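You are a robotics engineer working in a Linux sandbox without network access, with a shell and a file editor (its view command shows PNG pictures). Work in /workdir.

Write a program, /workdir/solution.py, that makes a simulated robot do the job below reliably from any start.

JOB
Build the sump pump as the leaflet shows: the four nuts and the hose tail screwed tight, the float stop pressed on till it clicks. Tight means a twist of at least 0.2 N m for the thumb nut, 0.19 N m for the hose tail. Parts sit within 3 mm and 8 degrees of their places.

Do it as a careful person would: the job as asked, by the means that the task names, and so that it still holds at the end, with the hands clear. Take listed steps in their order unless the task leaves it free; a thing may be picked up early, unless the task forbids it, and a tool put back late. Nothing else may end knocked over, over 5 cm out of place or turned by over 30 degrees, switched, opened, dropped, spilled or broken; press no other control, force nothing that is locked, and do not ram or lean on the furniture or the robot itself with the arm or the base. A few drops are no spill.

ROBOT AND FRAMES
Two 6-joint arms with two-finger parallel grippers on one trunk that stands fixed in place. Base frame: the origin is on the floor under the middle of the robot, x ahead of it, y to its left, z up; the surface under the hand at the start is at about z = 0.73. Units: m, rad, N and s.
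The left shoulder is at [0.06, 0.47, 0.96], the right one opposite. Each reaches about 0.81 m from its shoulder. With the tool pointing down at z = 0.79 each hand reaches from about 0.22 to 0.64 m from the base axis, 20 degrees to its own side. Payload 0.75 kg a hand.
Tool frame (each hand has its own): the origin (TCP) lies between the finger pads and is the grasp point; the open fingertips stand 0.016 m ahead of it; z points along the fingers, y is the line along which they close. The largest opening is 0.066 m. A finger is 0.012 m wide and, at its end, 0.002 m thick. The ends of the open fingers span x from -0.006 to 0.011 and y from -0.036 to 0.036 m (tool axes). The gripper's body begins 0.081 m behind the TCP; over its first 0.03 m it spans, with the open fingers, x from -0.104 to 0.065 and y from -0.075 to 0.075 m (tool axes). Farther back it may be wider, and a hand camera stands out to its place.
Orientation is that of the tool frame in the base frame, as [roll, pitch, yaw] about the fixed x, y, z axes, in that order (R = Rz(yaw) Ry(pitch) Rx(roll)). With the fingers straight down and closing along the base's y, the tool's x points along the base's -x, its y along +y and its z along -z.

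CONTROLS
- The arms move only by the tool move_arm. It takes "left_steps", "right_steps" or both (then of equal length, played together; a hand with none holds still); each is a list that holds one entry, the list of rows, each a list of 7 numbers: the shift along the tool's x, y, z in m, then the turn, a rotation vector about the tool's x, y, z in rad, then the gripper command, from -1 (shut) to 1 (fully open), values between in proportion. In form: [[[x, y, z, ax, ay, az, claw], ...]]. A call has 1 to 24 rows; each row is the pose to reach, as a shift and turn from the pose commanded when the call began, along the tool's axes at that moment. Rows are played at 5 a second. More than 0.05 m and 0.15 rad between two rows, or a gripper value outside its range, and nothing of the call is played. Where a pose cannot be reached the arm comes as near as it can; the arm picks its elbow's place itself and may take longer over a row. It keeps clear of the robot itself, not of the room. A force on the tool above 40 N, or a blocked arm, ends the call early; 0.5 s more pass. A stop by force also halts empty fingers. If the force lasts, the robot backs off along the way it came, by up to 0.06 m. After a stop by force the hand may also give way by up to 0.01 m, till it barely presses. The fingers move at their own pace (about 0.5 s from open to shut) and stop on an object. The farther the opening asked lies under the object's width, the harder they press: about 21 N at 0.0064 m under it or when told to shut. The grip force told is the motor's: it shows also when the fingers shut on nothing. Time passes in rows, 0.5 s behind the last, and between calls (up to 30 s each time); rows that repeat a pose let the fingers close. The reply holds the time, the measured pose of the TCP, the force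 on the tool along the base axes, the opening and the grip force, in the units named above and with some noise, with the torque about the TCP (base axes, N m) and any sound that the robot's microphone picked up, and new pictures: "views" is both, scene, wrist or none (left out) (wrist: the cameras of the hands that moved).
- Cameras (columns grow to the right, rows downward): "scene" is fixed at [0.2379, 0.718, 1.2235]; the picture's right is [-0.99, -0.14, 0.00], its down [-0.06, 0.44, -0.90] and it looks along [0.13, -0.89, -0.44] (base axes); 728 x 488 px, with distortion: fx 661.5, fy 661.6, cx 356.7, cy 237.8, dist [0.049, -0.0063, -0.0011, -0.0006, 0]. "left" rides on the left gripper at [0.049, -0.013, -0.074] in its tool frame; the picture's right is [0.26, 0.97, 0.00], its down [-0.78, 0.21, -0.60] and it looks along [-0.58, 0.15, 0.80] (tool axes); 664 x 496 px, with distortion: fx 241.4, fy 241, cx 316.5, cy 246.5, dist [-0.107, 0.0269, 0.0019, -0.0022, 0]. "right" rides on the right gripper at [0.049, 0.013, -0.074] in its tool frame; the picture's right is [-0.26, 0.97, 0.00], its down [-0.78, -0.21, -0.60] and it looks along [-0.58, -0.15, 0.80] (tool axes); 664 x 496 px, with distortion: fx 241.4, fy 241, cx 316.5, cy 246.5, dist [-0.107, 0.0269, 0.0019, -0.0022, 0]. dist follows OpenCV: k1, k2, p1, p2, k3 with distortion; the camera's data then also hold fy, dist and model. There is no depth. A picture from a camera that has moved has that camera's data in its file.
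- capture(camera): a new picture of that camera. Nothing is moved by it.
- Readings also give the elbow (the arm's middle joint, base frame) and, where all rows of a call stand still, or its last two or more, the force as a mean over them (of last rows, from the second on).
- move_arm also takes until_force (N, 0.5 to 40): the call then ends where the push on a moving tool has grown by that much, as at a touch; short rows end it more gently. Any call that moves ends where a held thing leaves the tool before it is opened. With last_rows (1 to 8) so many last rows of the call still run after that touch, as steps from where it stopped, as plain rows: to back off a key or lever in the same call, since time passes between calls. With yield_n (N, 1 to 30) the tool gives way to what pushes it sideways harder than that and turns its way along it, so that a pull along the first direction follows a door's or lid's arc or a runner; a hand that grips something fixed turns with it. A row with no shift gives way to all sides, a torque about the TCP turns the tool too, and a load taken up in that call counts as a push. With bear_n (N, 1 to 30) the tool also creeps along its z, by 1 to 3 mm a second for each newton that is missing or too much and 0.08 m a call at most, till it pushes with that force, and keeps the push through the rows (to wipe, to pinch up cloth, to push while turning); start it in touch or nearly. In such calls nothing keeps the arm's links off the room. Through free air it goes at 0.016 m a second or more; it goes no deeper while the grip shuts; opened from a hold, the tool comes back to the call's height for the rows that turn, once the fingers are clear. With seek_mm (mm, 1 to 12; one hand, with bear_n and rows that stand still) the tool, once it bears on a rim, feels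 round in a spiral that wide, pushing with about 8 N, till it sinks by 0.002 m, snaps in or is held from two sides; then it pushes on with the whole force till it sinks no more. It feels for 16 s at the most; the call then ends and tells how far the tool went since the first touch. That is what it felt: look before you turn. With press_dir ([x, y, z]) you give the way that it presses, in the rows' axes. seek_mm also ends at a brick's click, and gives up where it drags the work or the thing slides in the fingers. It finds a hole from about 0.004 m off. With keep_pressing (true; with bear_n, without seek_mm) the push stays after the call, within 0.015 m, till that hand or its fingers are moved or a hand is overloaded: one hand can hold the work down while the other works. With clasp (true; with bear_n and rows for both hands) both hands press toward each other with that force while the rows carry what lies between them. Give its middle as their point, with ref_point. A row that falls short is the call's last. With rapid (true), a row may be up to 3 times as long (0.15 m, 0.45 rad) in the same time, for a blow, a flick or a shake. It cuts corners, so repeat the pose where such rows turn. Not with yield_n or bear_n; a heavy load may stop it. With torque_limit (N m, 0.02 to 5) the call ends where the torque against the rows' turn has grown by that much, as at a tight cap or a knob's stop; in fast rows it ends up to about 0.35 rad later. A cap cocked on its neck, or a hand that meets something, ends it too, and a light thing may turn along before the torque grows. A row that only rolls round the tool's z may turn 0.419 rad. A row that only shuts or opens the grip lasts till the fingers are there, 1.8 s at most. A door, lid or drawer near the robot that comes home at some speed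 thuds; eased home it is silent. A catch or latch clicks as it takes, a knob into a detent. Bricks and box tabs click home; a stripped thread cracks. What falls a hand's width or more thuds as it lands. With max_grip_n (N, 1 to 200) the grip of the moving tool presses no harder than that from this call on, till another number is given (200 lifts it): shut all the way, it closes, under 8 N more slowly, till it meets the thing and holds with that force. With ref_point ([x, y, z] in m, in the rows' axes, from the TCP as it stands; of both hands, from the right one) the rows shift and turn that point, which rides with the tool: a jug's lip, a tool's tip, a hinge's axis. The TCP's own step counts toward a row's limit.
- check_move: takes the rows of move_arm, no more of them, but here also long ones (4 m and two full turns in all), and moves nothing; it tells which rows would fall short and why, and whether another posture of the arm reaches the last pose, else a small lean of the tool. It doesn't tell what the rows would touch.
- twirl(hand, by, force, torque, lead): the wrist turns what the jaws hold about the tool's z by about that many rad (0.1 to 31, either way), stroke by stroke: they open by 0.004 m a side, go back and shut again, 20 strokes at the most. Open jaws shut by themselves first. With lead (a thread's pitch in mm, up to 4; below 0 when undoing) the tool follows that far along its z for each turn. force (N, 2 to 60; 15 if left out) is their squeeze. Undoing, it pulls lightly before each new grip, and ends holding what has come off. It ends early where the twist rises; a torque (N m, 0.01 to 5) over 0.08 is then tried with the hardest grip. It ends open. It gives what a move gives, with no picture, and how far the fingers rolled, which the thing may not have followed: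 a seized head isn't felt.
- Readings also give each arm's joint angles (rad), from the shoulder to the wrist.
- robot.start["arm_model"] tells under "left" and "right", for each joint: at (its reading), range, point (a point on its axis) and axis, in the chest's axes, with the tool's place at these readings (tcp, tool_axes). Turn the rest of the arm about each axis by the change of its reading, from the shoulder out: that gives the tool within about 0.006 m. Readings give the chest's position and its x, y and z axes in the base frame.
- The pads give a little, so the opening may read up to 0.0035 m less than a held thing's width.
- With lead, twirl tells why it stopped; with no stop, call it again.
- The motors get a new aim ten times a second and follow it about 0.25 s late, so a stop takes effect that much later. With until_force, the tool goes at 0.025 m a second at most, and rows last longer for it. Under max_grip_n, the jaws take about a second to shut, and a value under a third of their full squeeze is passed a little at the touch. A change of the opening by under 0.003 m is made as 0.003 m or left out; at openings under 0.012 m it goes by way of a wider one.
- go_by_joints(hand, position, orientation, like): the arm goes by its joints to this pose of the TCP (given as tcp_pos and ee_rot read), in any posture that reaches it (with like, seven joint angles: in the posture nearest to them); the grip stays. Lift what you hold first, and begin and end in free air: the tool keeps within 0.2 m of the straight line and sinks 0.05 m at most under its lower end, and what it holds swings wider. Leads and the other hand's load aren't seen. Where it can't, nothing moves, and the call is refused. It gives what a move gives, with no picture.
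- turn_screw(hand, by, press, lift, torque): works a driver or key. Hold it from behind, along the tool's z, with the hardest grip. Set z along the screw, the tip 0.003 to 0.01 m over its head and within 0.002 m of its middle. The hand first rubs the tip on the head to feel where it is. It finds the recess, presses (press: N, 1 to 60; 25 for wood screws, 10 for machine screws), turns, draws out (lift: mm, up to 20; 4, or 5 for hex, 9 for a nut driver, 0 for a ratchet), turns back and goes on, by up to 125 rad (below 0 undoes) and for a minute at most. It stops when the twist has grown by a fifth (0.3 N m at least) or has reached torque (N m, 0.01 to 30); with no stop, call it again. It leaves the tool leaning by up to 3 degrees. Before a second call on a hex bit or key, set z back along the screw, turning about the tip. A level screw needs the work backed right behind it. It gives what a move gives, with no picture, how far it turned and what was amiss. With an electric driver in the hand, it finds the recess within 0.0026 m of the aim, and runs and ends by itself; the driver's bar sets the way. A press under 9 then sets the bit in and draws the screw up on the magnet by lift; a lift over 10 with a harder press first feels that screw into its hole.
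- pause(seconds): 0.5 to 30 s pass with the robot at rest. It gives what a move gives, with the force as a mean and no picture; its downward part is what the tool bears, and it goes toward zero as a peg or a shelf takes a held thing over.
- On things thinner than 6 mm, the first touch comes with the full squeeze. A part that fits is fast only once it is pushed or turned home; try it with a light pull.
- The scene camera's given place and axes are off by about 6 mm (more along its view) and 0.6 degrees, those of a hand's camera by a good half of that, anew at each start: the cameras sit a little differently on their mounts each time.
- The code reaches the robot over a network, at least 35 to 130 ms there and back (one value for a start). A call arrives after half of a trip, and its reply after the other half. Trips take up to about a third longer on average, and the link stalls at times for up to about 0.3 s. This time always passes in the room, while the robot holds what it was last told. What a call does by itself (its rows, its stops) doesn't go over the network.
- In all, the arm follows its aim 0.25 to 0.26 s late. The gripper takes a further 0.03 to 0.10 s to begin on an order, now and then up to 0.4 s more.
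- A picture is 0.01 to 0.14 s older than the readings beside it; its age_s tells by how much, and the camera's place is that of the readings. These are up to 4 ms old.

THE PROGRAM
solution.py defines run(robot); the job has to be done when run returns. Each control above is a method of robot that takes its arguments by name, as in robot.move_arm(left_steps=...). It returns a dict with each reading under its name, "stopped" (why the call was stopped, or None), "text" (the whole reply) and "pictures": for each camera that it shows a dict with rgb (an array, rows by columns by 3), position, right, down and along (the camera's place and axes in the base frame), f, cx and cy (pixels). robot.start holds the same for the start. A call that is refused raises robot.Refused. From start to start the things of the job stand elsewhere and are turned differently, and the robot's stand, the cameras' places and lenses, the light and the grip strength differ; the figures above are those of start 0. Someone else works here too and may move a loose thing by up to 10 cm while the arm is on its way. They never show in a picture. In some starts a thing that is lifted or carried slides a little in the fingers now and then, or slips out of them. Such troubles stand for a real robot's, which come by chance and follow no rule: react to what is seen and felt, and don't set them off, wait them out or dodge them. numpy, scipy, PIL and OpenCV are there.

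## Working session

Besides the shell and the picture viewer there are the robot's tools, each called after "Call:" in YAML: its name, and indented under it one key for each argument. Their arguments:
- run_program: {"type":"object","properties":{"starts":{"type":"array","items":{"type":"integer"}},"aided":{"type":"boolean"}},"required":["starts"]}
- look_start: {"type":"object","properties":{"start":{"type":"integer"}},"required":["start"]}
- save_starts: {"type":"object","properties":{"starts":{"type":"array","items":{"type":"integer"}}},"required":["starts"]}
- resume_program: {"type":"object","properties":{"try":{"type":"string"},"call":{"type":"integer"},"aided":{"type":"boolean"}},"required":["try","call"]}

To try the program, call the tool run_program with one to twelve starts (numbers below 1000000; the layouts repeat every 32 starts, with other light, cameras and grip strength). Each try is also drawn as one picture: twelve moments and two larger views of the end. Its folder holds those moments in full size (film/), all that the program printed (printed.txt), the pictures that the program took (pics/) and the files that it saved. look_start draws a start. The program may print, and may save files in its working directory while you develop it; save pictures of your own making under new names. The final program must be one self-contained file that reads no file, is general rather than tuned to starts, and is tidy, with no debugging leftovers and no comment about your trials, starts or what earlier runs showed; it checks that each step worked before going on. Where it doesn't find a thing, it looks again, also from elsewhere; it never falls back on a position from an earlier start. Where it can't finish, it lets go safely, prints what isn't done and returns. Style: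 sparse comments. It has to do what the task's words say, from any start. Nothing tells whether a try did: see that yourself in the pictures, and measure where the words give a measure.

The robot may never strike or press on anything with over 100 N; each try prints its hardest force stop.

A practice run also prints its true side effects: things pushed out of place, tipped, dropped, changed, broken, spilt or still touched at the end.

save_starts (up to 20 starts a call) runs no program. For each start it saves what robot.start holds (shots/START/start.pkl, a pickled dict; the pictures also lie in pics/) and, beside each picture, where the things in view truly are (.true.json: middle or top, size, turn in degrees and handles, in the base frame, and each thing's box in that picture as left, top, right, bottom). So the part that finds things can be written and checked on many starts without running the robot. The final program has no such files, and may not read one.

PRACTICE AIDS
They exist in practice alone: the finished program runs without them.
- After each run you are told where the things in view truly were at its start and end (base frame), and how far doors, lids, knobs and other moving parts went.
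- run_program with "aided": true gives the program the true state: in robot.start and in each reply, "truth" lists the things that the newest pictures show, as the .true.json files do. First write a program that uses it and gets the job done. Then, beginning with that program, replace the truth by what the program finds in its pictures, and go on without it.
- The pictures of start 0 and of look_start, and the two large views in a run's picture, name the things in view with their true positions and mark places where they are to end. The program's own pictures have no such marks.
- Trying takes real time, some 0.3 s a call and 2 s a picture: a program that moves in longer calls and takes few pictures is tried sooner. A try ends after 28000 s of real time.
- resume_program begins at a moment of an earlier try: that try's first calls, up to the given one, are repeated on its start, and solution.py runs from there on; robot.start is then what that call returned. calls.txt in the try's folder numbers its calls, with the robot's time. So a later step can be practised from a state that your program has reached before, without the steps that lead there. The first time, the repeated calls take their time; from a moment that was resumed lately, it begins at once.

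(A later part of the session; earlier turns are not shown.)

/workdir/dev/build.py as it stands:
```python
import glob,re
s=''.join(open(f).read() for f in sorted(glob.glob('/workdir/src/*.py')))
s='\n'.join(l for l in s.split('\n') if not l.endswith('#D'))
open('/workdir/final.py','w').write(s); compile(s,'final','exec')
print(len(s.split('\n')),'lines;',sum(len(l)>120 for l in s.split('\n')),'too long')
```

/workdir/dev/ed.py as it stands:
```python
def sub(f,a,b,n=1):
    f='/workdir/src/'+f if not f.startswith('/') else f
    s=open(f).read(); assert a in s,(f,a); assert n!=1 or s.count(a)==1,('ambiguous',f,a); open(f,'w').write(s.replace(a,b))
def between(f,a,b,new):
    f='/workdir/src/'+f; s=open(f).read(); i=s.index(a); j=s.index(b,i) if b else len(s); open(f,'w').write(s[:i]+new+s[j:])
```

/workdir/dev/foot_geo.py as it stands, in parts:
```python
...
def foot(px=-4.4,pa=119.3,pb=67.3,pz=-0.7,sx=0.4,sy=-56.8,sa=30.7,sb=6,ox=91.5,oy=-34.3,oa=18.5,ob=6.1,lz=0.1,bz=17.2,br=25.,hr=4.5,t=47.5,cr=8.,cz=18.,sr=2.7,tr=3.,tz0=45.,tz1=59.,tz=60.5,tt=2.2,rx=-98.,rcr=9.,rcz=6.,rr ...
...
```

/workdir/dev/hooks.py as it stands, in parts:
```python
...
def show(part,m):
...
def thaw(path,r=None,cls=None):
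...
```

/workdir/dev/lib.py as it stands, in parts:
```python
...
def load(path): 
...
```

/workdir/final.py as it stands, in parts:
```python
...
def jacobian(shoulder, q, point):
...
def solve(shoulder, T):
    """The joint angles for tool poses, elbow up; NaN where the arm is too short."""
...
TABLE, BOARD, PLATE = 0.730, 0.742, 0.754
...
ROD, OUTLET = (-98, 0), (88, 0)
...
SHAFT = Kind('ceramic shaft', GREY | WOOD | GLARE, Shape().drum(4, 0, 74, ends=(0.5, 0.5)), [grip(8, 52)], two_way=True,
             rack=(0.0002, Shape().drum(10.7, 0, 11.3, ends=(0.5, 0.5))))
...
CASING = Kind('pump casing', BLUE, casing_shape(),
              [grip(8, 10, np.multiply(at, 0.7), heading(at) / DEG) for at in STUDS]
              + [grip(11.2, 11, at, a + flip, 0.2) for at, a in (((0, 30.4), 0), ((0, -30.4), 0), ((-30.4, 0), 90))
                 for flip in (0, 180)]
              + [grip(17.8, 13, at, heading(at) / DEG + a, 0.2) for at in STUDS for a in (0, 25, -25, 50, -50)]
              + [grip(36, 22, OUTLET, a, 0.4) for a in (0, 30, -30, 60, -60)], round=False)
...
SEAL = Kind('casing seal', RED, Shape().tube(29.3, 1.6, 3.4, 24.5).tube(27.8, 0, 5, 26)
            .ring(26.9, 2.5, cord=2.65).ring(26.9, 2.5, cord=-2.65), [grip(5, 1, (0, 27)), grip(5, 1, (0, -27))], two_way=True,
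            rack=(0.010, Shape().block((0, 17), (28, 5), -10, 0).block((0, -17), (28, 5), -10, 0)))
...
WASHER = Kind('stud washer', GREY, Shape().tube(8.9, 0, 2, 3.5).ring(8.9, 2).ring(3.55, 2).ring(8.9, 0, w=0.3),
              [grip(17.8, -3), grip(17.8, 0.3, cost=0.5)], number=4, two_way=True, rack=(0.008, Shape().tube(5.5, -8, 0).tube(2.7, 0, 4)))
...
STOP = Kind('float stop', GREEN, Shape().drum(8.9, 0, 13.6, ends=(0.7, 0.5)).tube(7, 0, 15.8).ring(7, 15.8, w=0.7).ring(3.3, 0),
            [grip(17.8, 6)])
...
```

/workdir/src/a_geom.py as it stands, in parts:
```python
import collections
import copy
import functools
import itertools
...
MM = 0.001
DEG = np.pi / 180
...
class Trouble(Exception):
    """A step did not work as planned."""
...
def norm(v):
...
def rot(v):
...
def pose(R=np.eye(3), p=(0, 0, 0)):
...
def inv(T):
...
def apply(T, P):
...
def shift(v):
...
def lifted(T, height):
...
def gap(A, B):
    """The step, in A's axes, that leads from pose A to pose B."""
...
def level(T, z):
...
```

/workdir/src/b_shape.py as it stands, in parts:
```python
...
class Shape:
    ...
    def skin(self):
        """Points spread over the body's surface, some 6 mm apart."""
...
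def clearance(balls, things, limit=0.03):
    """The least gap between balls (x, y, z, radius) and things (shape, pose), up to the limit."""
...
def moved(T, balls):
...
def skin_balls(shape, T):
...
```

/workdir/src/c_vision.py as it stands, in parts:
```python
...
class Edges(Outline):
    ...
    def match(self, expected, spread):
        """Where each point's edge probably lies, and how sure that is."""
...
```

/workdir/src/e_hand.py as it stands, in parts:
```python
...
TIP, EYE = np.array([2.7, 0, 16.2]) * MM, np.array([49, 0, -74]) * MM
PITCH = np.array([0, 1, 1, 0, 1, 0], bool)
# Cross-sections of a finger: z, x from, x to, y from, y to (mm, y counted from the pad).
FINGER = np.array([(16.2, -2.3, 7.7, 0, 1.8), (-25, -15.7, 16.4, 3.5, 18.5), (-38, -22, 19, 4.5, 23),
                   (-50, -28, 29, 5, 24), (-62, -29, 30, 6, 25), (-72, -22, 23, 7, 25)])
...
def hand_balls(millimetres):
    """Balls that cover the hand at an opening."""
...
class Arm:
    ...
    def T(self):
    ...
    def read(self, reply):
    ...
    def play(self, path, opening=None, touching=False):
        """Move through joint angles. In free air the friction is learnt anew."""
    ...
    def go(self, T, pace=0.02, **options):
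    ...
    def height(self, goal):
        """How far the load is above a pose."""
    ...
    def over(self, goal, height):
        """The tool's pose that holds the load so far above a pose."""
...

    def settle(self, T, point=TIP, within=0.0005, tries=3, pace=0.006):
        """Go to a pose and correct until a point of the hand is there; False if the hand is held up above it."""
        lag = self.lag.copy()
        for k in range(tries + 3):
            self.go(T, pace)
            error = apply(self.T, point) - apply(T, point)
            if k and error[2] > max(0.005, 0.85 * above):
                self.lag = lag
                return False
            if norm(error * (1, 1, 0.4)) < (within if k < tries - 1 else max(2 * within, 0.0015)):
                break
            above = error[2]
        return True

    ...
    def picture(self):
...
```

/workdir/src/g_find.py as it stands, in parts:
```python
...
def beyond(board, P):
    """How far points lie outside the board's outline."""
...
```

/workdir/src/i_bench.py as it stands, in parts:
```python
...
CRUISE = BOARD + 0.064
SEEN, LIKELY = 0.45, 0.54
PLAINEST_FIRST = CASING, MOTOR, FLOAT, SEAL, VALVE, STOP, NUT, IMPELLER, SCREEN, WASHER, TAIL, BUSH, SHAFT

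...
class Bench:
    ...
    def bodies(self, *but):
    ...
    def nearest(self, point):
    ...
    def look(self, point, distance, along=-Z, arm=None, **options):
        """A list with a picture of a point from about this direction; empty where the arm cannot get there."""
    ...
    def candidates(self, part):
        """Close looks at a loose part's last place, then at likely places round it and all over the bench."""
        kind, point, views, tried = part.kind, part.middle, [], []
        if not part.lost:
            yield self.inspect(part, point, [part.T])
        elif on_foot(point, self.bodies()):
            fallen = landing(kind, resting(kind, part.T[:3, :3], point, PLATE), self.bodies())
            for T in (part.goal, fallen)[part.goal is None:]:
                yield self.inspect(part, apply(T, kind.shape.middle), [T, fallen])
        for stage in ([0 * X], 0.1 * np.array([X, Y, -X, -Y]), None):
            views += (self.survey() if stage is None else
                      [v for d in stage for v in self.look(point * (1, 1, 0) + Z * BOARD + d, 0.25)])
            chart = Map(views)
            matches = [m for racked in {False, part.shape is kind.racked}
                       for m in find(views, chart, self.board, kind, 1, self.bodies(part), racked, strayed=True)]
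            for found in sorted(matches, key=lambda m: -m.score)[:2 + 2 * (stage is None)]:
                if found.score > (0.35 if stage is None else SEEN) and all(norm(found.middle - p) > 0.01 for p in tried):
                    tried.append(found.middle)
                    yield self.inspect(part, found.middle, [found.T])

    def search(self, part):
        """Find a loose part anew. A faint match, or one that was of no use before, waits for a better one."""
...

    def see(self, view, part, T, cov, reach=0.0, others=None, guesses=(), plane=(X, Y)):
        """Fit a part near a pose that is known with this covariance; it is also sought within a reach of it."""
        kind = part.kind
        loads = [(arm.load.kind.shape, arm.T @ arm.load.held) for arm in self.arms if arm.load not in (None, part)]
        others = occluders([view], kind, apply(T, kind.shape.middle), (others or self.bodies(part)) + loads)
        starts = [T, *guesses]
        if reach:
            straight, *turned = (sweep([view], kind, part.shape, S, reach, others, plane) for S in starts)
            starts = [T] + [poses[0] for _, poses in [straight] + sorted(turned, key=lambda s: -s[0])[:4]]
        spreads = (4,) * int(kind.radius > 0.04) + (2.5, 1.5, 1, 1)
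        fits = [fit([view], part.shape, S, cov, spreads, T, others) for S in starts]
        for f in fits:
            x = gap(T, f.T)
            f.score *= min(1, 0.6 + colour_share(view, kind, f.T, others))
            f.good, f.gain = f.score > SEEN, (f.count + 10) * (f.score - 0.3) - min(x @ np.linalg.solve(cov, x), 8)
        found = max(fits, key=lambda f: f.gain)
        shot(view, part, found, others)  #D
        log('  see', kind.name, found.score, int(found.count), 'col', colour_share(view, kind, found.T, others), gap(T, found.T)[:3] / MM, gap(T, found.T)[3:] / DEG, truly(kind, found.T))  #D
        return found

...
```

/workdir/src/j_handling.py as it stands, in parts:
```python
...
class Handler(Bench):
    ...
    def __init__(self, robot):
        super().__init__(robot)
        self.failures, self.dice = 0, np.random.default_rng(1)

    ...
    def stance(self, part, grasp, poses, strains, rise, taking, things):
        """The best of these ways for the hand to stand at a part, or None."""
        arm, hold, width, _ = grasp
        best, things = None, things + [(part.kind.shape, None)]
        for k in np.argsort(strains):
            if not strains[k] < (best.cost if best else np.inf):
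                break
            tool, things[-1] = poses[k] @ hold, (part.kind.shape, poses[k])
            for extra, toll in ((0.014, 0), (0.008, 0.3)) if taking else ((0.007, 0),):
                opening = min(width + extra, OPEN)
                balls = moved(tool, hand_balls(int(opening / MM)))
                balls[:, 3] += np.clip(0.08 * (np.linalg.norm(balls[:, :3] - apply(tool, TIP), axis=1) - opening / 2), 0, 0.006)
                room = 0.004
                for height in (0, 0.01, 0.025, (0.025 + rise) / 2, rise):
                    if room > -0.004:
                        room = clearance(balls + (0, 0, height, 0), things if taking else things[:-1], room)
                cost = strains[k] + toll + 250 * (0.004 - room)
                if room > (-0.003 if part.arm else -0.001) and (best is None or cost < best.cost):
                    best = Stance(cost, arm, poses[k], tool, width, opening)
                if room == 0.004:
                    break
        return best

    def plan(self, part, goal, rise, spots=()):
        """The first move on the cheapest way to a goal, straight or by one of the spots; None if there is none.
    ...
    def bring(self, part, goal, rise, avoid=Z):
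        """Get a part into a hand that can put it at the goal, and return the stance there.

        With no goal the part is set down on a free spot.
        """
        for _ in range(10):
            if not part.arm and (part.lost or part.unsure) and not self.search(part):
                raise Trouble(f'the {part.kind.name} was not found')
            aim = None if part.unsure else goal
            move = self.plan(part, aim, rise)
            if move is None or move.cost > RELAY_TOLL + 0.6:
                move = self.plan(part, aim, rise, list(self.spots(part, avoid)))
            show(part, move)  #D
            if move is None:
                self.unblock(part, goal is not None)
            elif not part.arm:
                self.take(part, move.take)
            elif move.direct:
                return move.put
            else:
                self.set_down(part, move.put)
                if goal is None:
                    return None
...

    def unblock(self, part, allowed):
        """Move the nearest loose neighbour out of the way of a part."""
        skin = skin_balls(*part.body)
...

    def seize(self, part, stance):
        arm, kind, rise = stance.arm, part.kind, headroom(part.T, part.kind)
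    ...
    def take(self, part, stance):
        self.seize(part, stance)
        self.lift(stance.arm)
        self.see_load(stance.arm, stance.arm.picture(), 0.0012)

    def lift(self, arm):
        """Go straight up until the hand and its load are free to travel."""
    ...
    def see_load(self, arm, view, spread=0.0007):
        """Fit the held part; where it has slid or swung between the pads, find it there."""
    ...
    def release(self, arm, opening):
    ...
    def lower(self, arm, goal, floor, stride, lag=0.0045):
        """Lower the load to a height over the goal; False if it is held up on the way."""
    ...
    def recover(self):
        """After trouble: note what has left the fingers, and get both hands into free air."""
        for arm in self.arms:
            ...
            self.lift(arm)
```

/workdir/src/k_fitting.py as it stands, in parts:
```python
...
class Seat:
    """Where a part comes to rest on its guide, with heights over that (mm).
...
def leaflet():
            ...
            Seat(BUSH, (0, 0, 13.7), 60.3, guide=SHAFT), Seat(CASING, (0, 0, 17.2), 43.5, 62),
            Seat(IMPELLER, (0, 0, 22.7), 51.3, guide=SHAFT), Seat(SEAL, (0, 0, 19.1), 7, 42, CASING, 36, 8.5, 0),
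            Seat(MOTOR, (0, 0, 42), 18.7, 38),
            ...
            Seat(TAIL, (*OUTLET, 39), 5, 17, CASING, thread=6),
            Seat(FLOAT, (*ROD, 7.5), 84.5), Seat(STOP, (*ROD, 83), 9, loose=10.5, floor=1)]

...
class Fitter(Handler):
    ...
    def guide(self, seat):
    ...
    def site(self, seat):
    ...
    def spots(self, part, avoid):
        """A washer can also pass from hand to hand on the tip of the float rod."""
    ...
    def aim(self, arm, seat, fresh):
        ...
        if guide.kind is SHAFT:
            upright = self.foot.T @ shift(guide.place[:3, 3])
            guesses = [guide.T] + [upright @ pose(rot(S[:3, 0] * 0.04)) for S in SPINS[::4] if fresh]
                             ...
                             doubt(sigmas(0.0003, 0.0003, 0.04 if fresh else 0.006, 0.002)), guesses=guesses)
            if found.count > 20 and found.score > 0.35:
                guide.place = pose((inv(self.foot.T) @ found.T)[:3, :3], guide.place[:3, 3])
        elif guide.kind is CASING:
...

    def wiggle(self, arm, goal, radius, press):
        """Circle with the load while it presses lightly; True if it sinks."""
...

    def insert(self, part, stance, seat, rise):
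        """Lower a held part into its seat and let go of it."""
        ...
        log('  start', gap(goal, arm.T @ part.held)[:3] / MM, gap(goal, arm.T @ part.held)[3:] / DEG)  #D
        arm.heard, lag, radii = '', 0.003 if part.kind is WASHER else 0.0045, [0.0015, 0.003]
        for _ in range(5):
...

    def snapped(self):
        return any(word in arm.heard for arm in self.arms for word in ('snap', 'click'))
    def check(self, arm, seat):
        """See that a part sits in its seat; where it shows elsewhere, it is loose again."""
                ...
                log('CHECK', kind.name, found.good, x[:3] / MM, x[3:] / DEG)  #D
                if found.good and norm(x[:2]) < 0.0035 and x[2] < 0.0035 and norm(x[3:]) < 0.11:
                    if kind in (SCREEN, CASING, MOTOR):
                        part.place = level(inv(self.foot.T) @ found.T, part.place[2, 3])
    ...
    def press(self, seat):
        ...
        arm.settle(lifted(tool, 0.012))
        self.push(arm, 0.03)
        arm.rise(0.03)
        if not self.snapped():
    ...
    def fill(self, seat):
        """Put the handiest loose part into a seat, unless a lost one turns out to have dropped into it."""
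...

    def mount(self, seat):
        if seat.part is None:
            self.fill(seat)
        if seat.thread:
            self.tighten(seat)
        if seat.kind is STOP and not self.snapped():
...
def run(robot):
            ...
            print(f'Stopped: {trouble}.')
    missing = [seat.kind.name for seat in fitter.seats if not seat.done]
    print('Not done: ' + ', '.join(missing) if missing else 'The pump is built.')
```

```bash
cd /workdir; cat > /tmp/e1.py <<'E'
exec(open('/workdir/dev/ed.py').read())
K,J,B,H='k_fitting.py','j_handling.py','i_bench.py','e_hand.py'
# 1
sub(K,"upright = self.foot.T @ shift(guide.place[:3, 3])","upright = self.foot.T @ level(guide.place, guide.place[2, 3])")
sub(K,"""            if found.count > 20 and found.score > 0.35:
""","""            if fresh and not self.failures and found.count > 7 and found.score < 0.3:
                raise Trouble('the ceramic shaft is not seen in its place')
            if found.count > 20 and found.score > 0.35:
""")
# 2
sub(K,"Seat(SEAL, (0, 0, 19.1), 7, 42, CASING, 36, 8.5, 0)","Seat(SEAL, (0, 0, 19.1), 5, 42, CASING, 36, 10.5, 5)")
sub(K,"""                if found.good and norm(x[:2]) < 0.0035 and x[2] < 0.0035 and norm(x[3:]) < 0.11:
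""","""                if found.good and max(norm(x[:2]), x[2], norm(x[3:]) / 32) < (0.006 if kind is SEAL else 0.0035):
""")
# 3
sub(H,"""    def settle(self""",'''    def pressing(self, T, force):
        """The joint angles that make the soft joints press straight down at a pose."""
        q = solve(self.shoulder, T)
        return q - force * jacobian(self.shoulder, q, T[:3, 3])[2] / STIFFNESS

    def settle(self''')
sub(H,"PITCH = np.array([0, 1, 1, 0, 1, 0], bool)\n","PITCH = np.array([0, 1, 1, 0, 1, 0], bool)\nSTIFFNESS = np.array([260, 260, 180, 120, 120, 120])\n")
between(K,"    def wiggle(","    def insert(",'''    def wiggle(self, arm, goal, radius, force):
        """Circle with the load while it presses lightly; True if it sinks."""
        before = arm.height(goal)
        radii = radius * np.minimum(np.minimum(np.arange(1, 25) / 12, np.arange(23, -1, -1) / 3), 1)
        poses = [shift(r * rot(Z * 0.8 * k) @ X) @ arm.over(goal, before) for k, r in enumerate(radii)]
        arm.play([arm.pressing(T, force) for T in poses], touching=True)
        log('  wiggle', radius / MM, gap(goal, arm.T @ arm.load.held)[:3] / MM, arm.reply[arm.name + '_wrist_force'])  #D
        return arm.height(goal) < before - 0.0015

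''')
between(K,"        arm.heard, lag, radii = ","    def snapped(",'''        arm.heard, radii, light = '', [0.0015, 0.003], part.kind is WASHER
        for _ in range(5):
            if self.lower(arm, goal, max(seat.entry - 0.008, seat.floor), 0.003, 0.003 if light else 0.0045):
                self.lower(arm, goal, seat.floor, 0.005, 0.003 if light else 0.0045)
            left = arm.height(goal) - seat.loose
            if left < -0.0025 or not radii or (left < -0.0005 and len(radii) < 2):
                break
            if not self.wiggle(arm, goal, radii[0], 1.5 if light else 2.5):
                radii.pop(0)
        self.see_load(arm, arm.picture())
        x, threaded = gap(goal, part.T), seat.entry > 0.05 or self.failures > 1
        log('  left', (x[2] - seat.loose) / MM, x[:3] / MM, x[3:] / DEG)  #D
        if (x[2] > seat.loose or norm(x[3:5]) > 0.25) and not (threaded and x[2] < seat.entry - 0.005):
            raise Trouble(f'the {part.kind.name} does not go in')
        if part.kind is STOP:
            self.push(arm)
        self.release(arm, arm.width + 0.007)
        part.T, part.place, seat.part = goal, inv(self.foot.T) @ goal, part
        self.check(arm, seat)

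    def push(self, arm):
        """Press down harder and harder, until something is heard to snap home or the hand slips."""
        start = arm.T
        with contextlib.suppress(Trouble):
            for force in range(4, 33, 4):
                sunk = (start - arm.T)[2, 3]
                if self.snapped() or sunk > 0.012:
                    break
                arm.play([arm.pressing(lifted(start, -sunk), force - less) for less in (3, 2, 1, 0)], touching=True)
                log('  push', force, gap(start, arm.T)[:3] / MM, arm.reply[arm.name + '_wrist_force'], arm.heard)  #D

''')
sub('a_geom.py',"import collections\n","import collections\nimport contextlib\n")
sub(K,"Seat(STOP, (*ROD, 83), 9, loose=10.5, floor=1)","Seat(STOP, (*ROD, 83), 9, loose=10.5, floor=0)")
sub(K,"""        self.push(arm, 0.03)
""","""        arm.go(lifted(tool, -0.002), pace=0.002, touching=True)
        self.push(arm)
        arm.go(arm.T, touching=True)
""")
# 4
sub(K,"""    def mount(self, seat):
""","""    def mount(self, seat):
        shaft = self.seats[0]
        if seat.guide is SHAFT and self.failures:
            self.check(self.nearest(self.foot.middle), shaft) if shaft.part else self.fill(shaft)
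""")
# 5
sub(B,"""    def see(self, view""",'''    def review(self, point):
        """Look round a point, and search for the loose parts there that are not where they were."""
        views = [view for d in AROUND for view in self.look(point * (1, 1, 0) + Z * BOARD + d, 0.25)]
        for part in self.parts:
            if part.place is None and not (part.arm or part.lost) and norm(part.middle - point) < 0.2:
                kind, others = part.kind, self.bodies(part)
                found = match(views, kind, part.middle, self.board, others, 0.008, False, part.shape is kind.racked, [part.T])
                log('review', kind.name, found and found.score, found and norm(found.middle - part.middle) / MM)  #D
                if not found or found.score < SEEN or norm(found.middle - part.middle) > 0.012:
                    self.search(part)

    def see(self, view''')
sub(B,"([0 * X], 0.1 * np.array([X, Y, -X, -Y]), None)","([0 * X], AROUND, None)")
sub(B,"SEEN, LIKELY = 0.45, 0.54\n","AROUND = 0.1 * np.array([X, Y, -X, -Y])\nSEEN, LIKELY = 0.45, 0.54\n")
sub(J,"self.failures, self.dice = 0, np.random.default_rng(1)","self.failures, self.dice, self.doubted = 0, np.random.default_rng(1), None")
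sub(J,"""        self.seize(part, stance)
        self.lift(stance.arm)
""","""        self.doubted = part.middle
        self.seize(part, stance)
        self.doubted = None
        self.lift(stance.arm)
""")
sub(J,'''note what has left the fingers, and get both hands into free air."""''','''note what has left the fingers, get into free air, and look round where a grasp failed."""''')
s=open('/workdir/src/'+J).read()
open('/workdir/src/'+J,'w').write(s+"""        point, self.doubted = self.doubted, None
        if point is not None:
            self.review(point)
""")
# 6, 7
sub(J,"""                cost = strains[k] + toll + 250 * (0.004 - room)
                if room > (-0.003 if part.arm else -0.001) and (best is None or cost < best.cost):
""","""                cost = strains[k] + toll + 250 * (0.004 - room) + 3000 * max(0, -0.001 - room) * (not part.arm)
                if room > -0.003 and (best is None or cost < best.cost):
""")
sub(J,"""            aim = None if part.unsure else goal
""","""            aim, part.T = None if part.unsure else goal, part.T if part.arm else self.grounded(part)
""")
sub(J,"""            if move is None:
                self.unblock(part, goal is not None)
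            elif not part.arm:
""","""            blocker = goal is not None and not part.arm and self.blocker(part, move)
            if blocker:
                self.bring(blocker, None, 0, part.middle)
            elif move is None:
                part.unsure = True
                raise Trouble(f'no way was found to move the {part.kind.name}')
            elif not part.arm:
""")
between(J,"    def unblock(","    def seize(",'''    def grounded(self, part):
        """A resting part's pose, raised where it seems to have sunk into the board or the table."""
        low = min(apply(part.T, part.kind.shape.skin()), key=lambda p: p[2])
        floor = BOARD if low[2] > BOARD - 0.006 and beyond(self.board, low) < 0 else TABLE
        return lifted(part.T, max(0, floor - low[2]))

    def blocker(self, part, move):
        """The loose neighbour that has to go first: the one that the fingers would graze, else the nearest; or None."""
        balls, least = skin_balls(*part.body), 0.07
        if move:
            balls = moved(move.take.tool, hand_balls(int(move.take.opening / MM)))
            least = (-0.001, 0.002, -1)[self.failures % 3]
        gaps = {p: clearance(balls, [p.body], 0.07) for p in self.parts if p.place is None and not (p.lost or p.arm)}
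        return min((p for p in gaps if p is not part and gaps[p] < least), key=gaps.get, default=None)

''')
E
python3 /tmp/e1.py && python3 dev/build.py; cat solution.py; cat dev/lib.py
```

```text
2208 lines; 24 too long
exec(open('/workdir/dev/full.py').read())
LIMIT.update(troubles=8,real=4200)
import glob,json,pickle,sys,os,time
from PIL import Image,ImageDraw
for _f in sorted(glob.glob('/workdir/src/*.py')): exec(compile(open(_f).read(),_f,'exec'))
sys.path.insert(0,'/workdir/dev')
from mont import mont,zoom
np.set_printoptions(precision=2,suppress=True,linewidth=200)
def loadpic(path):
    p=json.load(open(path.replace('.png','.json'))); p['rgb']=np.array(Image.open(path).convert('RGB')); return p
def load(path): 
    v=View(loadpic(path)); v.path=path; return v
def overlay(view,items,box=None,s=3,gain=1.3,pad=12,others=()):
    E=[Edges(view,sh,T,4,others) for sh,T in items]
    if box is None:
        uv=np.concatenate([e.uv for e in E]+[view.project(items[0][1][:3,3])[None]]); box=(*np.maximum(uv.min(0)-pad,0).astype(int),*np.minimum(uv.max(0)+pad,view.size).astype(int))
    box=tuple(int(b) for b in box)
    if s is None or s>20: s=max(1,int((s or 400)/max(box[2]-box[0],box[3]-box[1])))
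    im=zoom(view.rgb,box,s,None,gain,step=1000); d=ImageDraw.Draw(im)
    for e in E:
        for (u,v),q,w in zip((e.uv+.5-box[:2])*s,e.support(),e.weight):
            if w>0.05: d.rectangle([u-.5,v-.5,u+.5,v+.5],fill=(0,255,0) if q>.4 else (255,0,255))
    return np.array(im)
def refine(make,g,obs,free,sigma,iters=8,spreads=None,gs=2.,verbose=True,tie=None):
    """obs: list of [view,T]; g dict of geometry"""
    g0=dict(g); g=dict(g)
    for it in range(iters):
        s=(spreads or [2,1.5,1.2,1,1,.8,.8,.8,.8,.8,.8,.8])[it]
        sh=make(**g); var=[make(**{**g,k:g[k]+1e-4}) for k in free]
        n=len(free)+6*len(obs); H=np.zeros((n,n)); b=np.zeros(n); sc=[]
        for i,(v,T) in enumerate(obs):
            e=Edges(v,sh,T,int(2.5*s+2)); C=inv(v.T)@T; eye=inv(C)[:3,3]; sp=3.0*norm(eye-sh.middle)/v.f[0]
            J=np.zeros((len(e.P),n))
            for j,u in enumerate(var):
                P=u.outline(eye,sp)[0]
                if len(P)==len(sh.outline(eye,sp)[0]): J[:,j]=((P[e.index]-e.P)*e.J[:,:3]).sum(1)/1e-4
            o=len(free)+6*i; J[:,o:o+6]=e.J
            d,sure=e.match(np.zeros(len(e.P)),s); w=e.weight*sure
            H+=J.T@(J*w[:,None]); b+=J.T@(w*d); H[o:o+6,o:o+6]+=np.diag(np.asarray(sigma)**-2.); sc.append(e.weight@e.support()/e.weight.sum())
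        if tie is not None:
            m=len(obs); G=np.concatenate([gap(obs[0][1],T) for v,T in obs]); W=np.kron(np.eye(m)-1/m,np.diag(np.asarray(tie)**-2.)); o=len(free); H[o:,o:]+=W; b[o:]-=W@G
        for j,k in enumerate(free): H[j,j]+=gs**-2; b[j]-=(g[k]-g0[k])*gs**-2
        x=np.linalg.solve(H,b)
        for j,k in enumerate(free): g[k]+=x[j]
        for i,o in enumerate(obs): o[1]=o[1]@step(x[len(free)+6*i:][:6])
    if verbose:
        sd=np.sqrt(np.diag(np.linalg.inv(H))); print(', '.join(f'{k}={g[k]:.2f}({sd[j]:.2f})' for j,k in enumerate(free))); print('scores',np.array(sc))
    return g
def dark_fingers(v):
    m=np.ones(v.rgb.shape[:2],np.uint8)
    poly=[[(0,345),(241,217),(255,236),(225,430),(200,496),(0,496)],[(386,180),(664,204),(664,496),(500,496),(495,420),(387,208)],[(0,470),(664,455),(664,496),(0,496)]]
    if 'left' in v.path: poly=[[(0,215),(241,187),(240,218),(135,450),(130,496),(0,496)],[(391,240),(401,226),(664,352),(664,496),(440,496),(420,430)],[(0,455),(664,470),(664,496),(0,496)]]
    for p in poly: cv2.fillPoly(m,[np.array(p)],0)
    v.free=cv2.erode(m,np.ones((7,7),np.uint8)); return v
```

```bash
cd /workdir; export OMP_NUM_THREADS=1 OPENBLAS_NUM_THREADS=1; python3 - <<'E'
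exec(open('/workdir/dev/ed.py').read())
sub('k_fitting.py',"for seat in fitter.seats if not seat.done]","for seat in fitter.seats if not (seat.done and seat.part)]")
E
cat > /tmp/t1.py <<'E'
exec(open('/workdir/dev/xarm.py').read())
def why(path,kind,f=0):
    b=thaw('/workdir/runs/'+path); b.failures=f
    part=[p for p in b.parts if p.kind is kind and p.place is None][0]
    seat=[s for s in b.seats if s.kind is kind][0]
    part.T=b.grounded(part); t=time.time()
    rise = max(seat.clear + 0.015, CRUISE - b.site(seat)[2, 3]); goal=b.site(seat)@shift(Z*seat.lift)
    m=b.plan(part,goal,rise-seat.lift,list(b.spots(part,Z))); show(part,m); k=b.blocker(part,m); print('blocker',k and k.kind.name,time.time()-t)
why('043_start82/ck_trouble1018.pkl',VALVE)
why('043_start88/ck_trouble176.pkl',BUSH)
why('043_start94/ck_trouble985.pkl',VALVE)
why('043_start69/ck_01screen.pkl',BUSH)
why('043_start69/ck_trouble144.pkl',BUSH,1)
why('043_start87/ck_trouble381.pkl',SEAL,1)
why('043_start88/ck_trouble332.pkl',SEAL,1)
E
python3 /tmp/t1.py
```

```text
PLAN check valve 9.7 relay take left 0.8 at [247.7,217.5,743.] grasp 135 lean 30 w 10 put left 0.4 at [296.,237.4,751.7] grasp 135 lean 45 w 10
blocker None 1.7552103996276855
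PLAN thrust bush 4.1 direct take right 1.6 at [354.8,-166.6,738.5] grasp 48 lean 43 w 17 put right 1.3 at [474.4,16.2,771.8] grasp 48 lean 48 w 17
blocker None 0.6503281593322754
PLAN check valve 3.2 direct take right 0.8 at [541.2,-405.8,752.3] grasp 48 lean 51 w 10 put right 1.2 at [399.5,-211.9,792.] grasp 48 lean 48 w 10
blocker None 0.6993129253387451
PLAN thrust bush 2.2 direct take right 2.0 at [599.1,-328.1,742.] grasp 0 lean 0 w 17 put right 0.2 at [451.5,-180.8,770.2] grasp 0 lean 0 w 17
blocker None 1.9573125839233398
PLAN thrust bush 1.8 direct take right 1.5 at [599.6,-327.6,742.1] grasp 0 lean 1 w 17 put right 0.3 at [451.5,-180.8,770.2] grasp 0 lean 0 w 17
blocker casing seal 1.3674767017364502
PLAN casing seal 4.8 direct take right 3.7 at [460.6,-116.6,792.7] grasp 36 lean 37 w 5 put right 0.2 at [455.8,-116.6,825.2] grasp 36 lean 37 w 5
blocker None 1.75551438331604
PLAN casing seal 7.9 direct take right 7.2 at [477.4,18.1,793.5] grasp 24 lean 24 w 5 put right 0.1 at [473.7,16.4,826.3] grasp 24 lean 24 w 5
blocker None 0.6705379486083984
```

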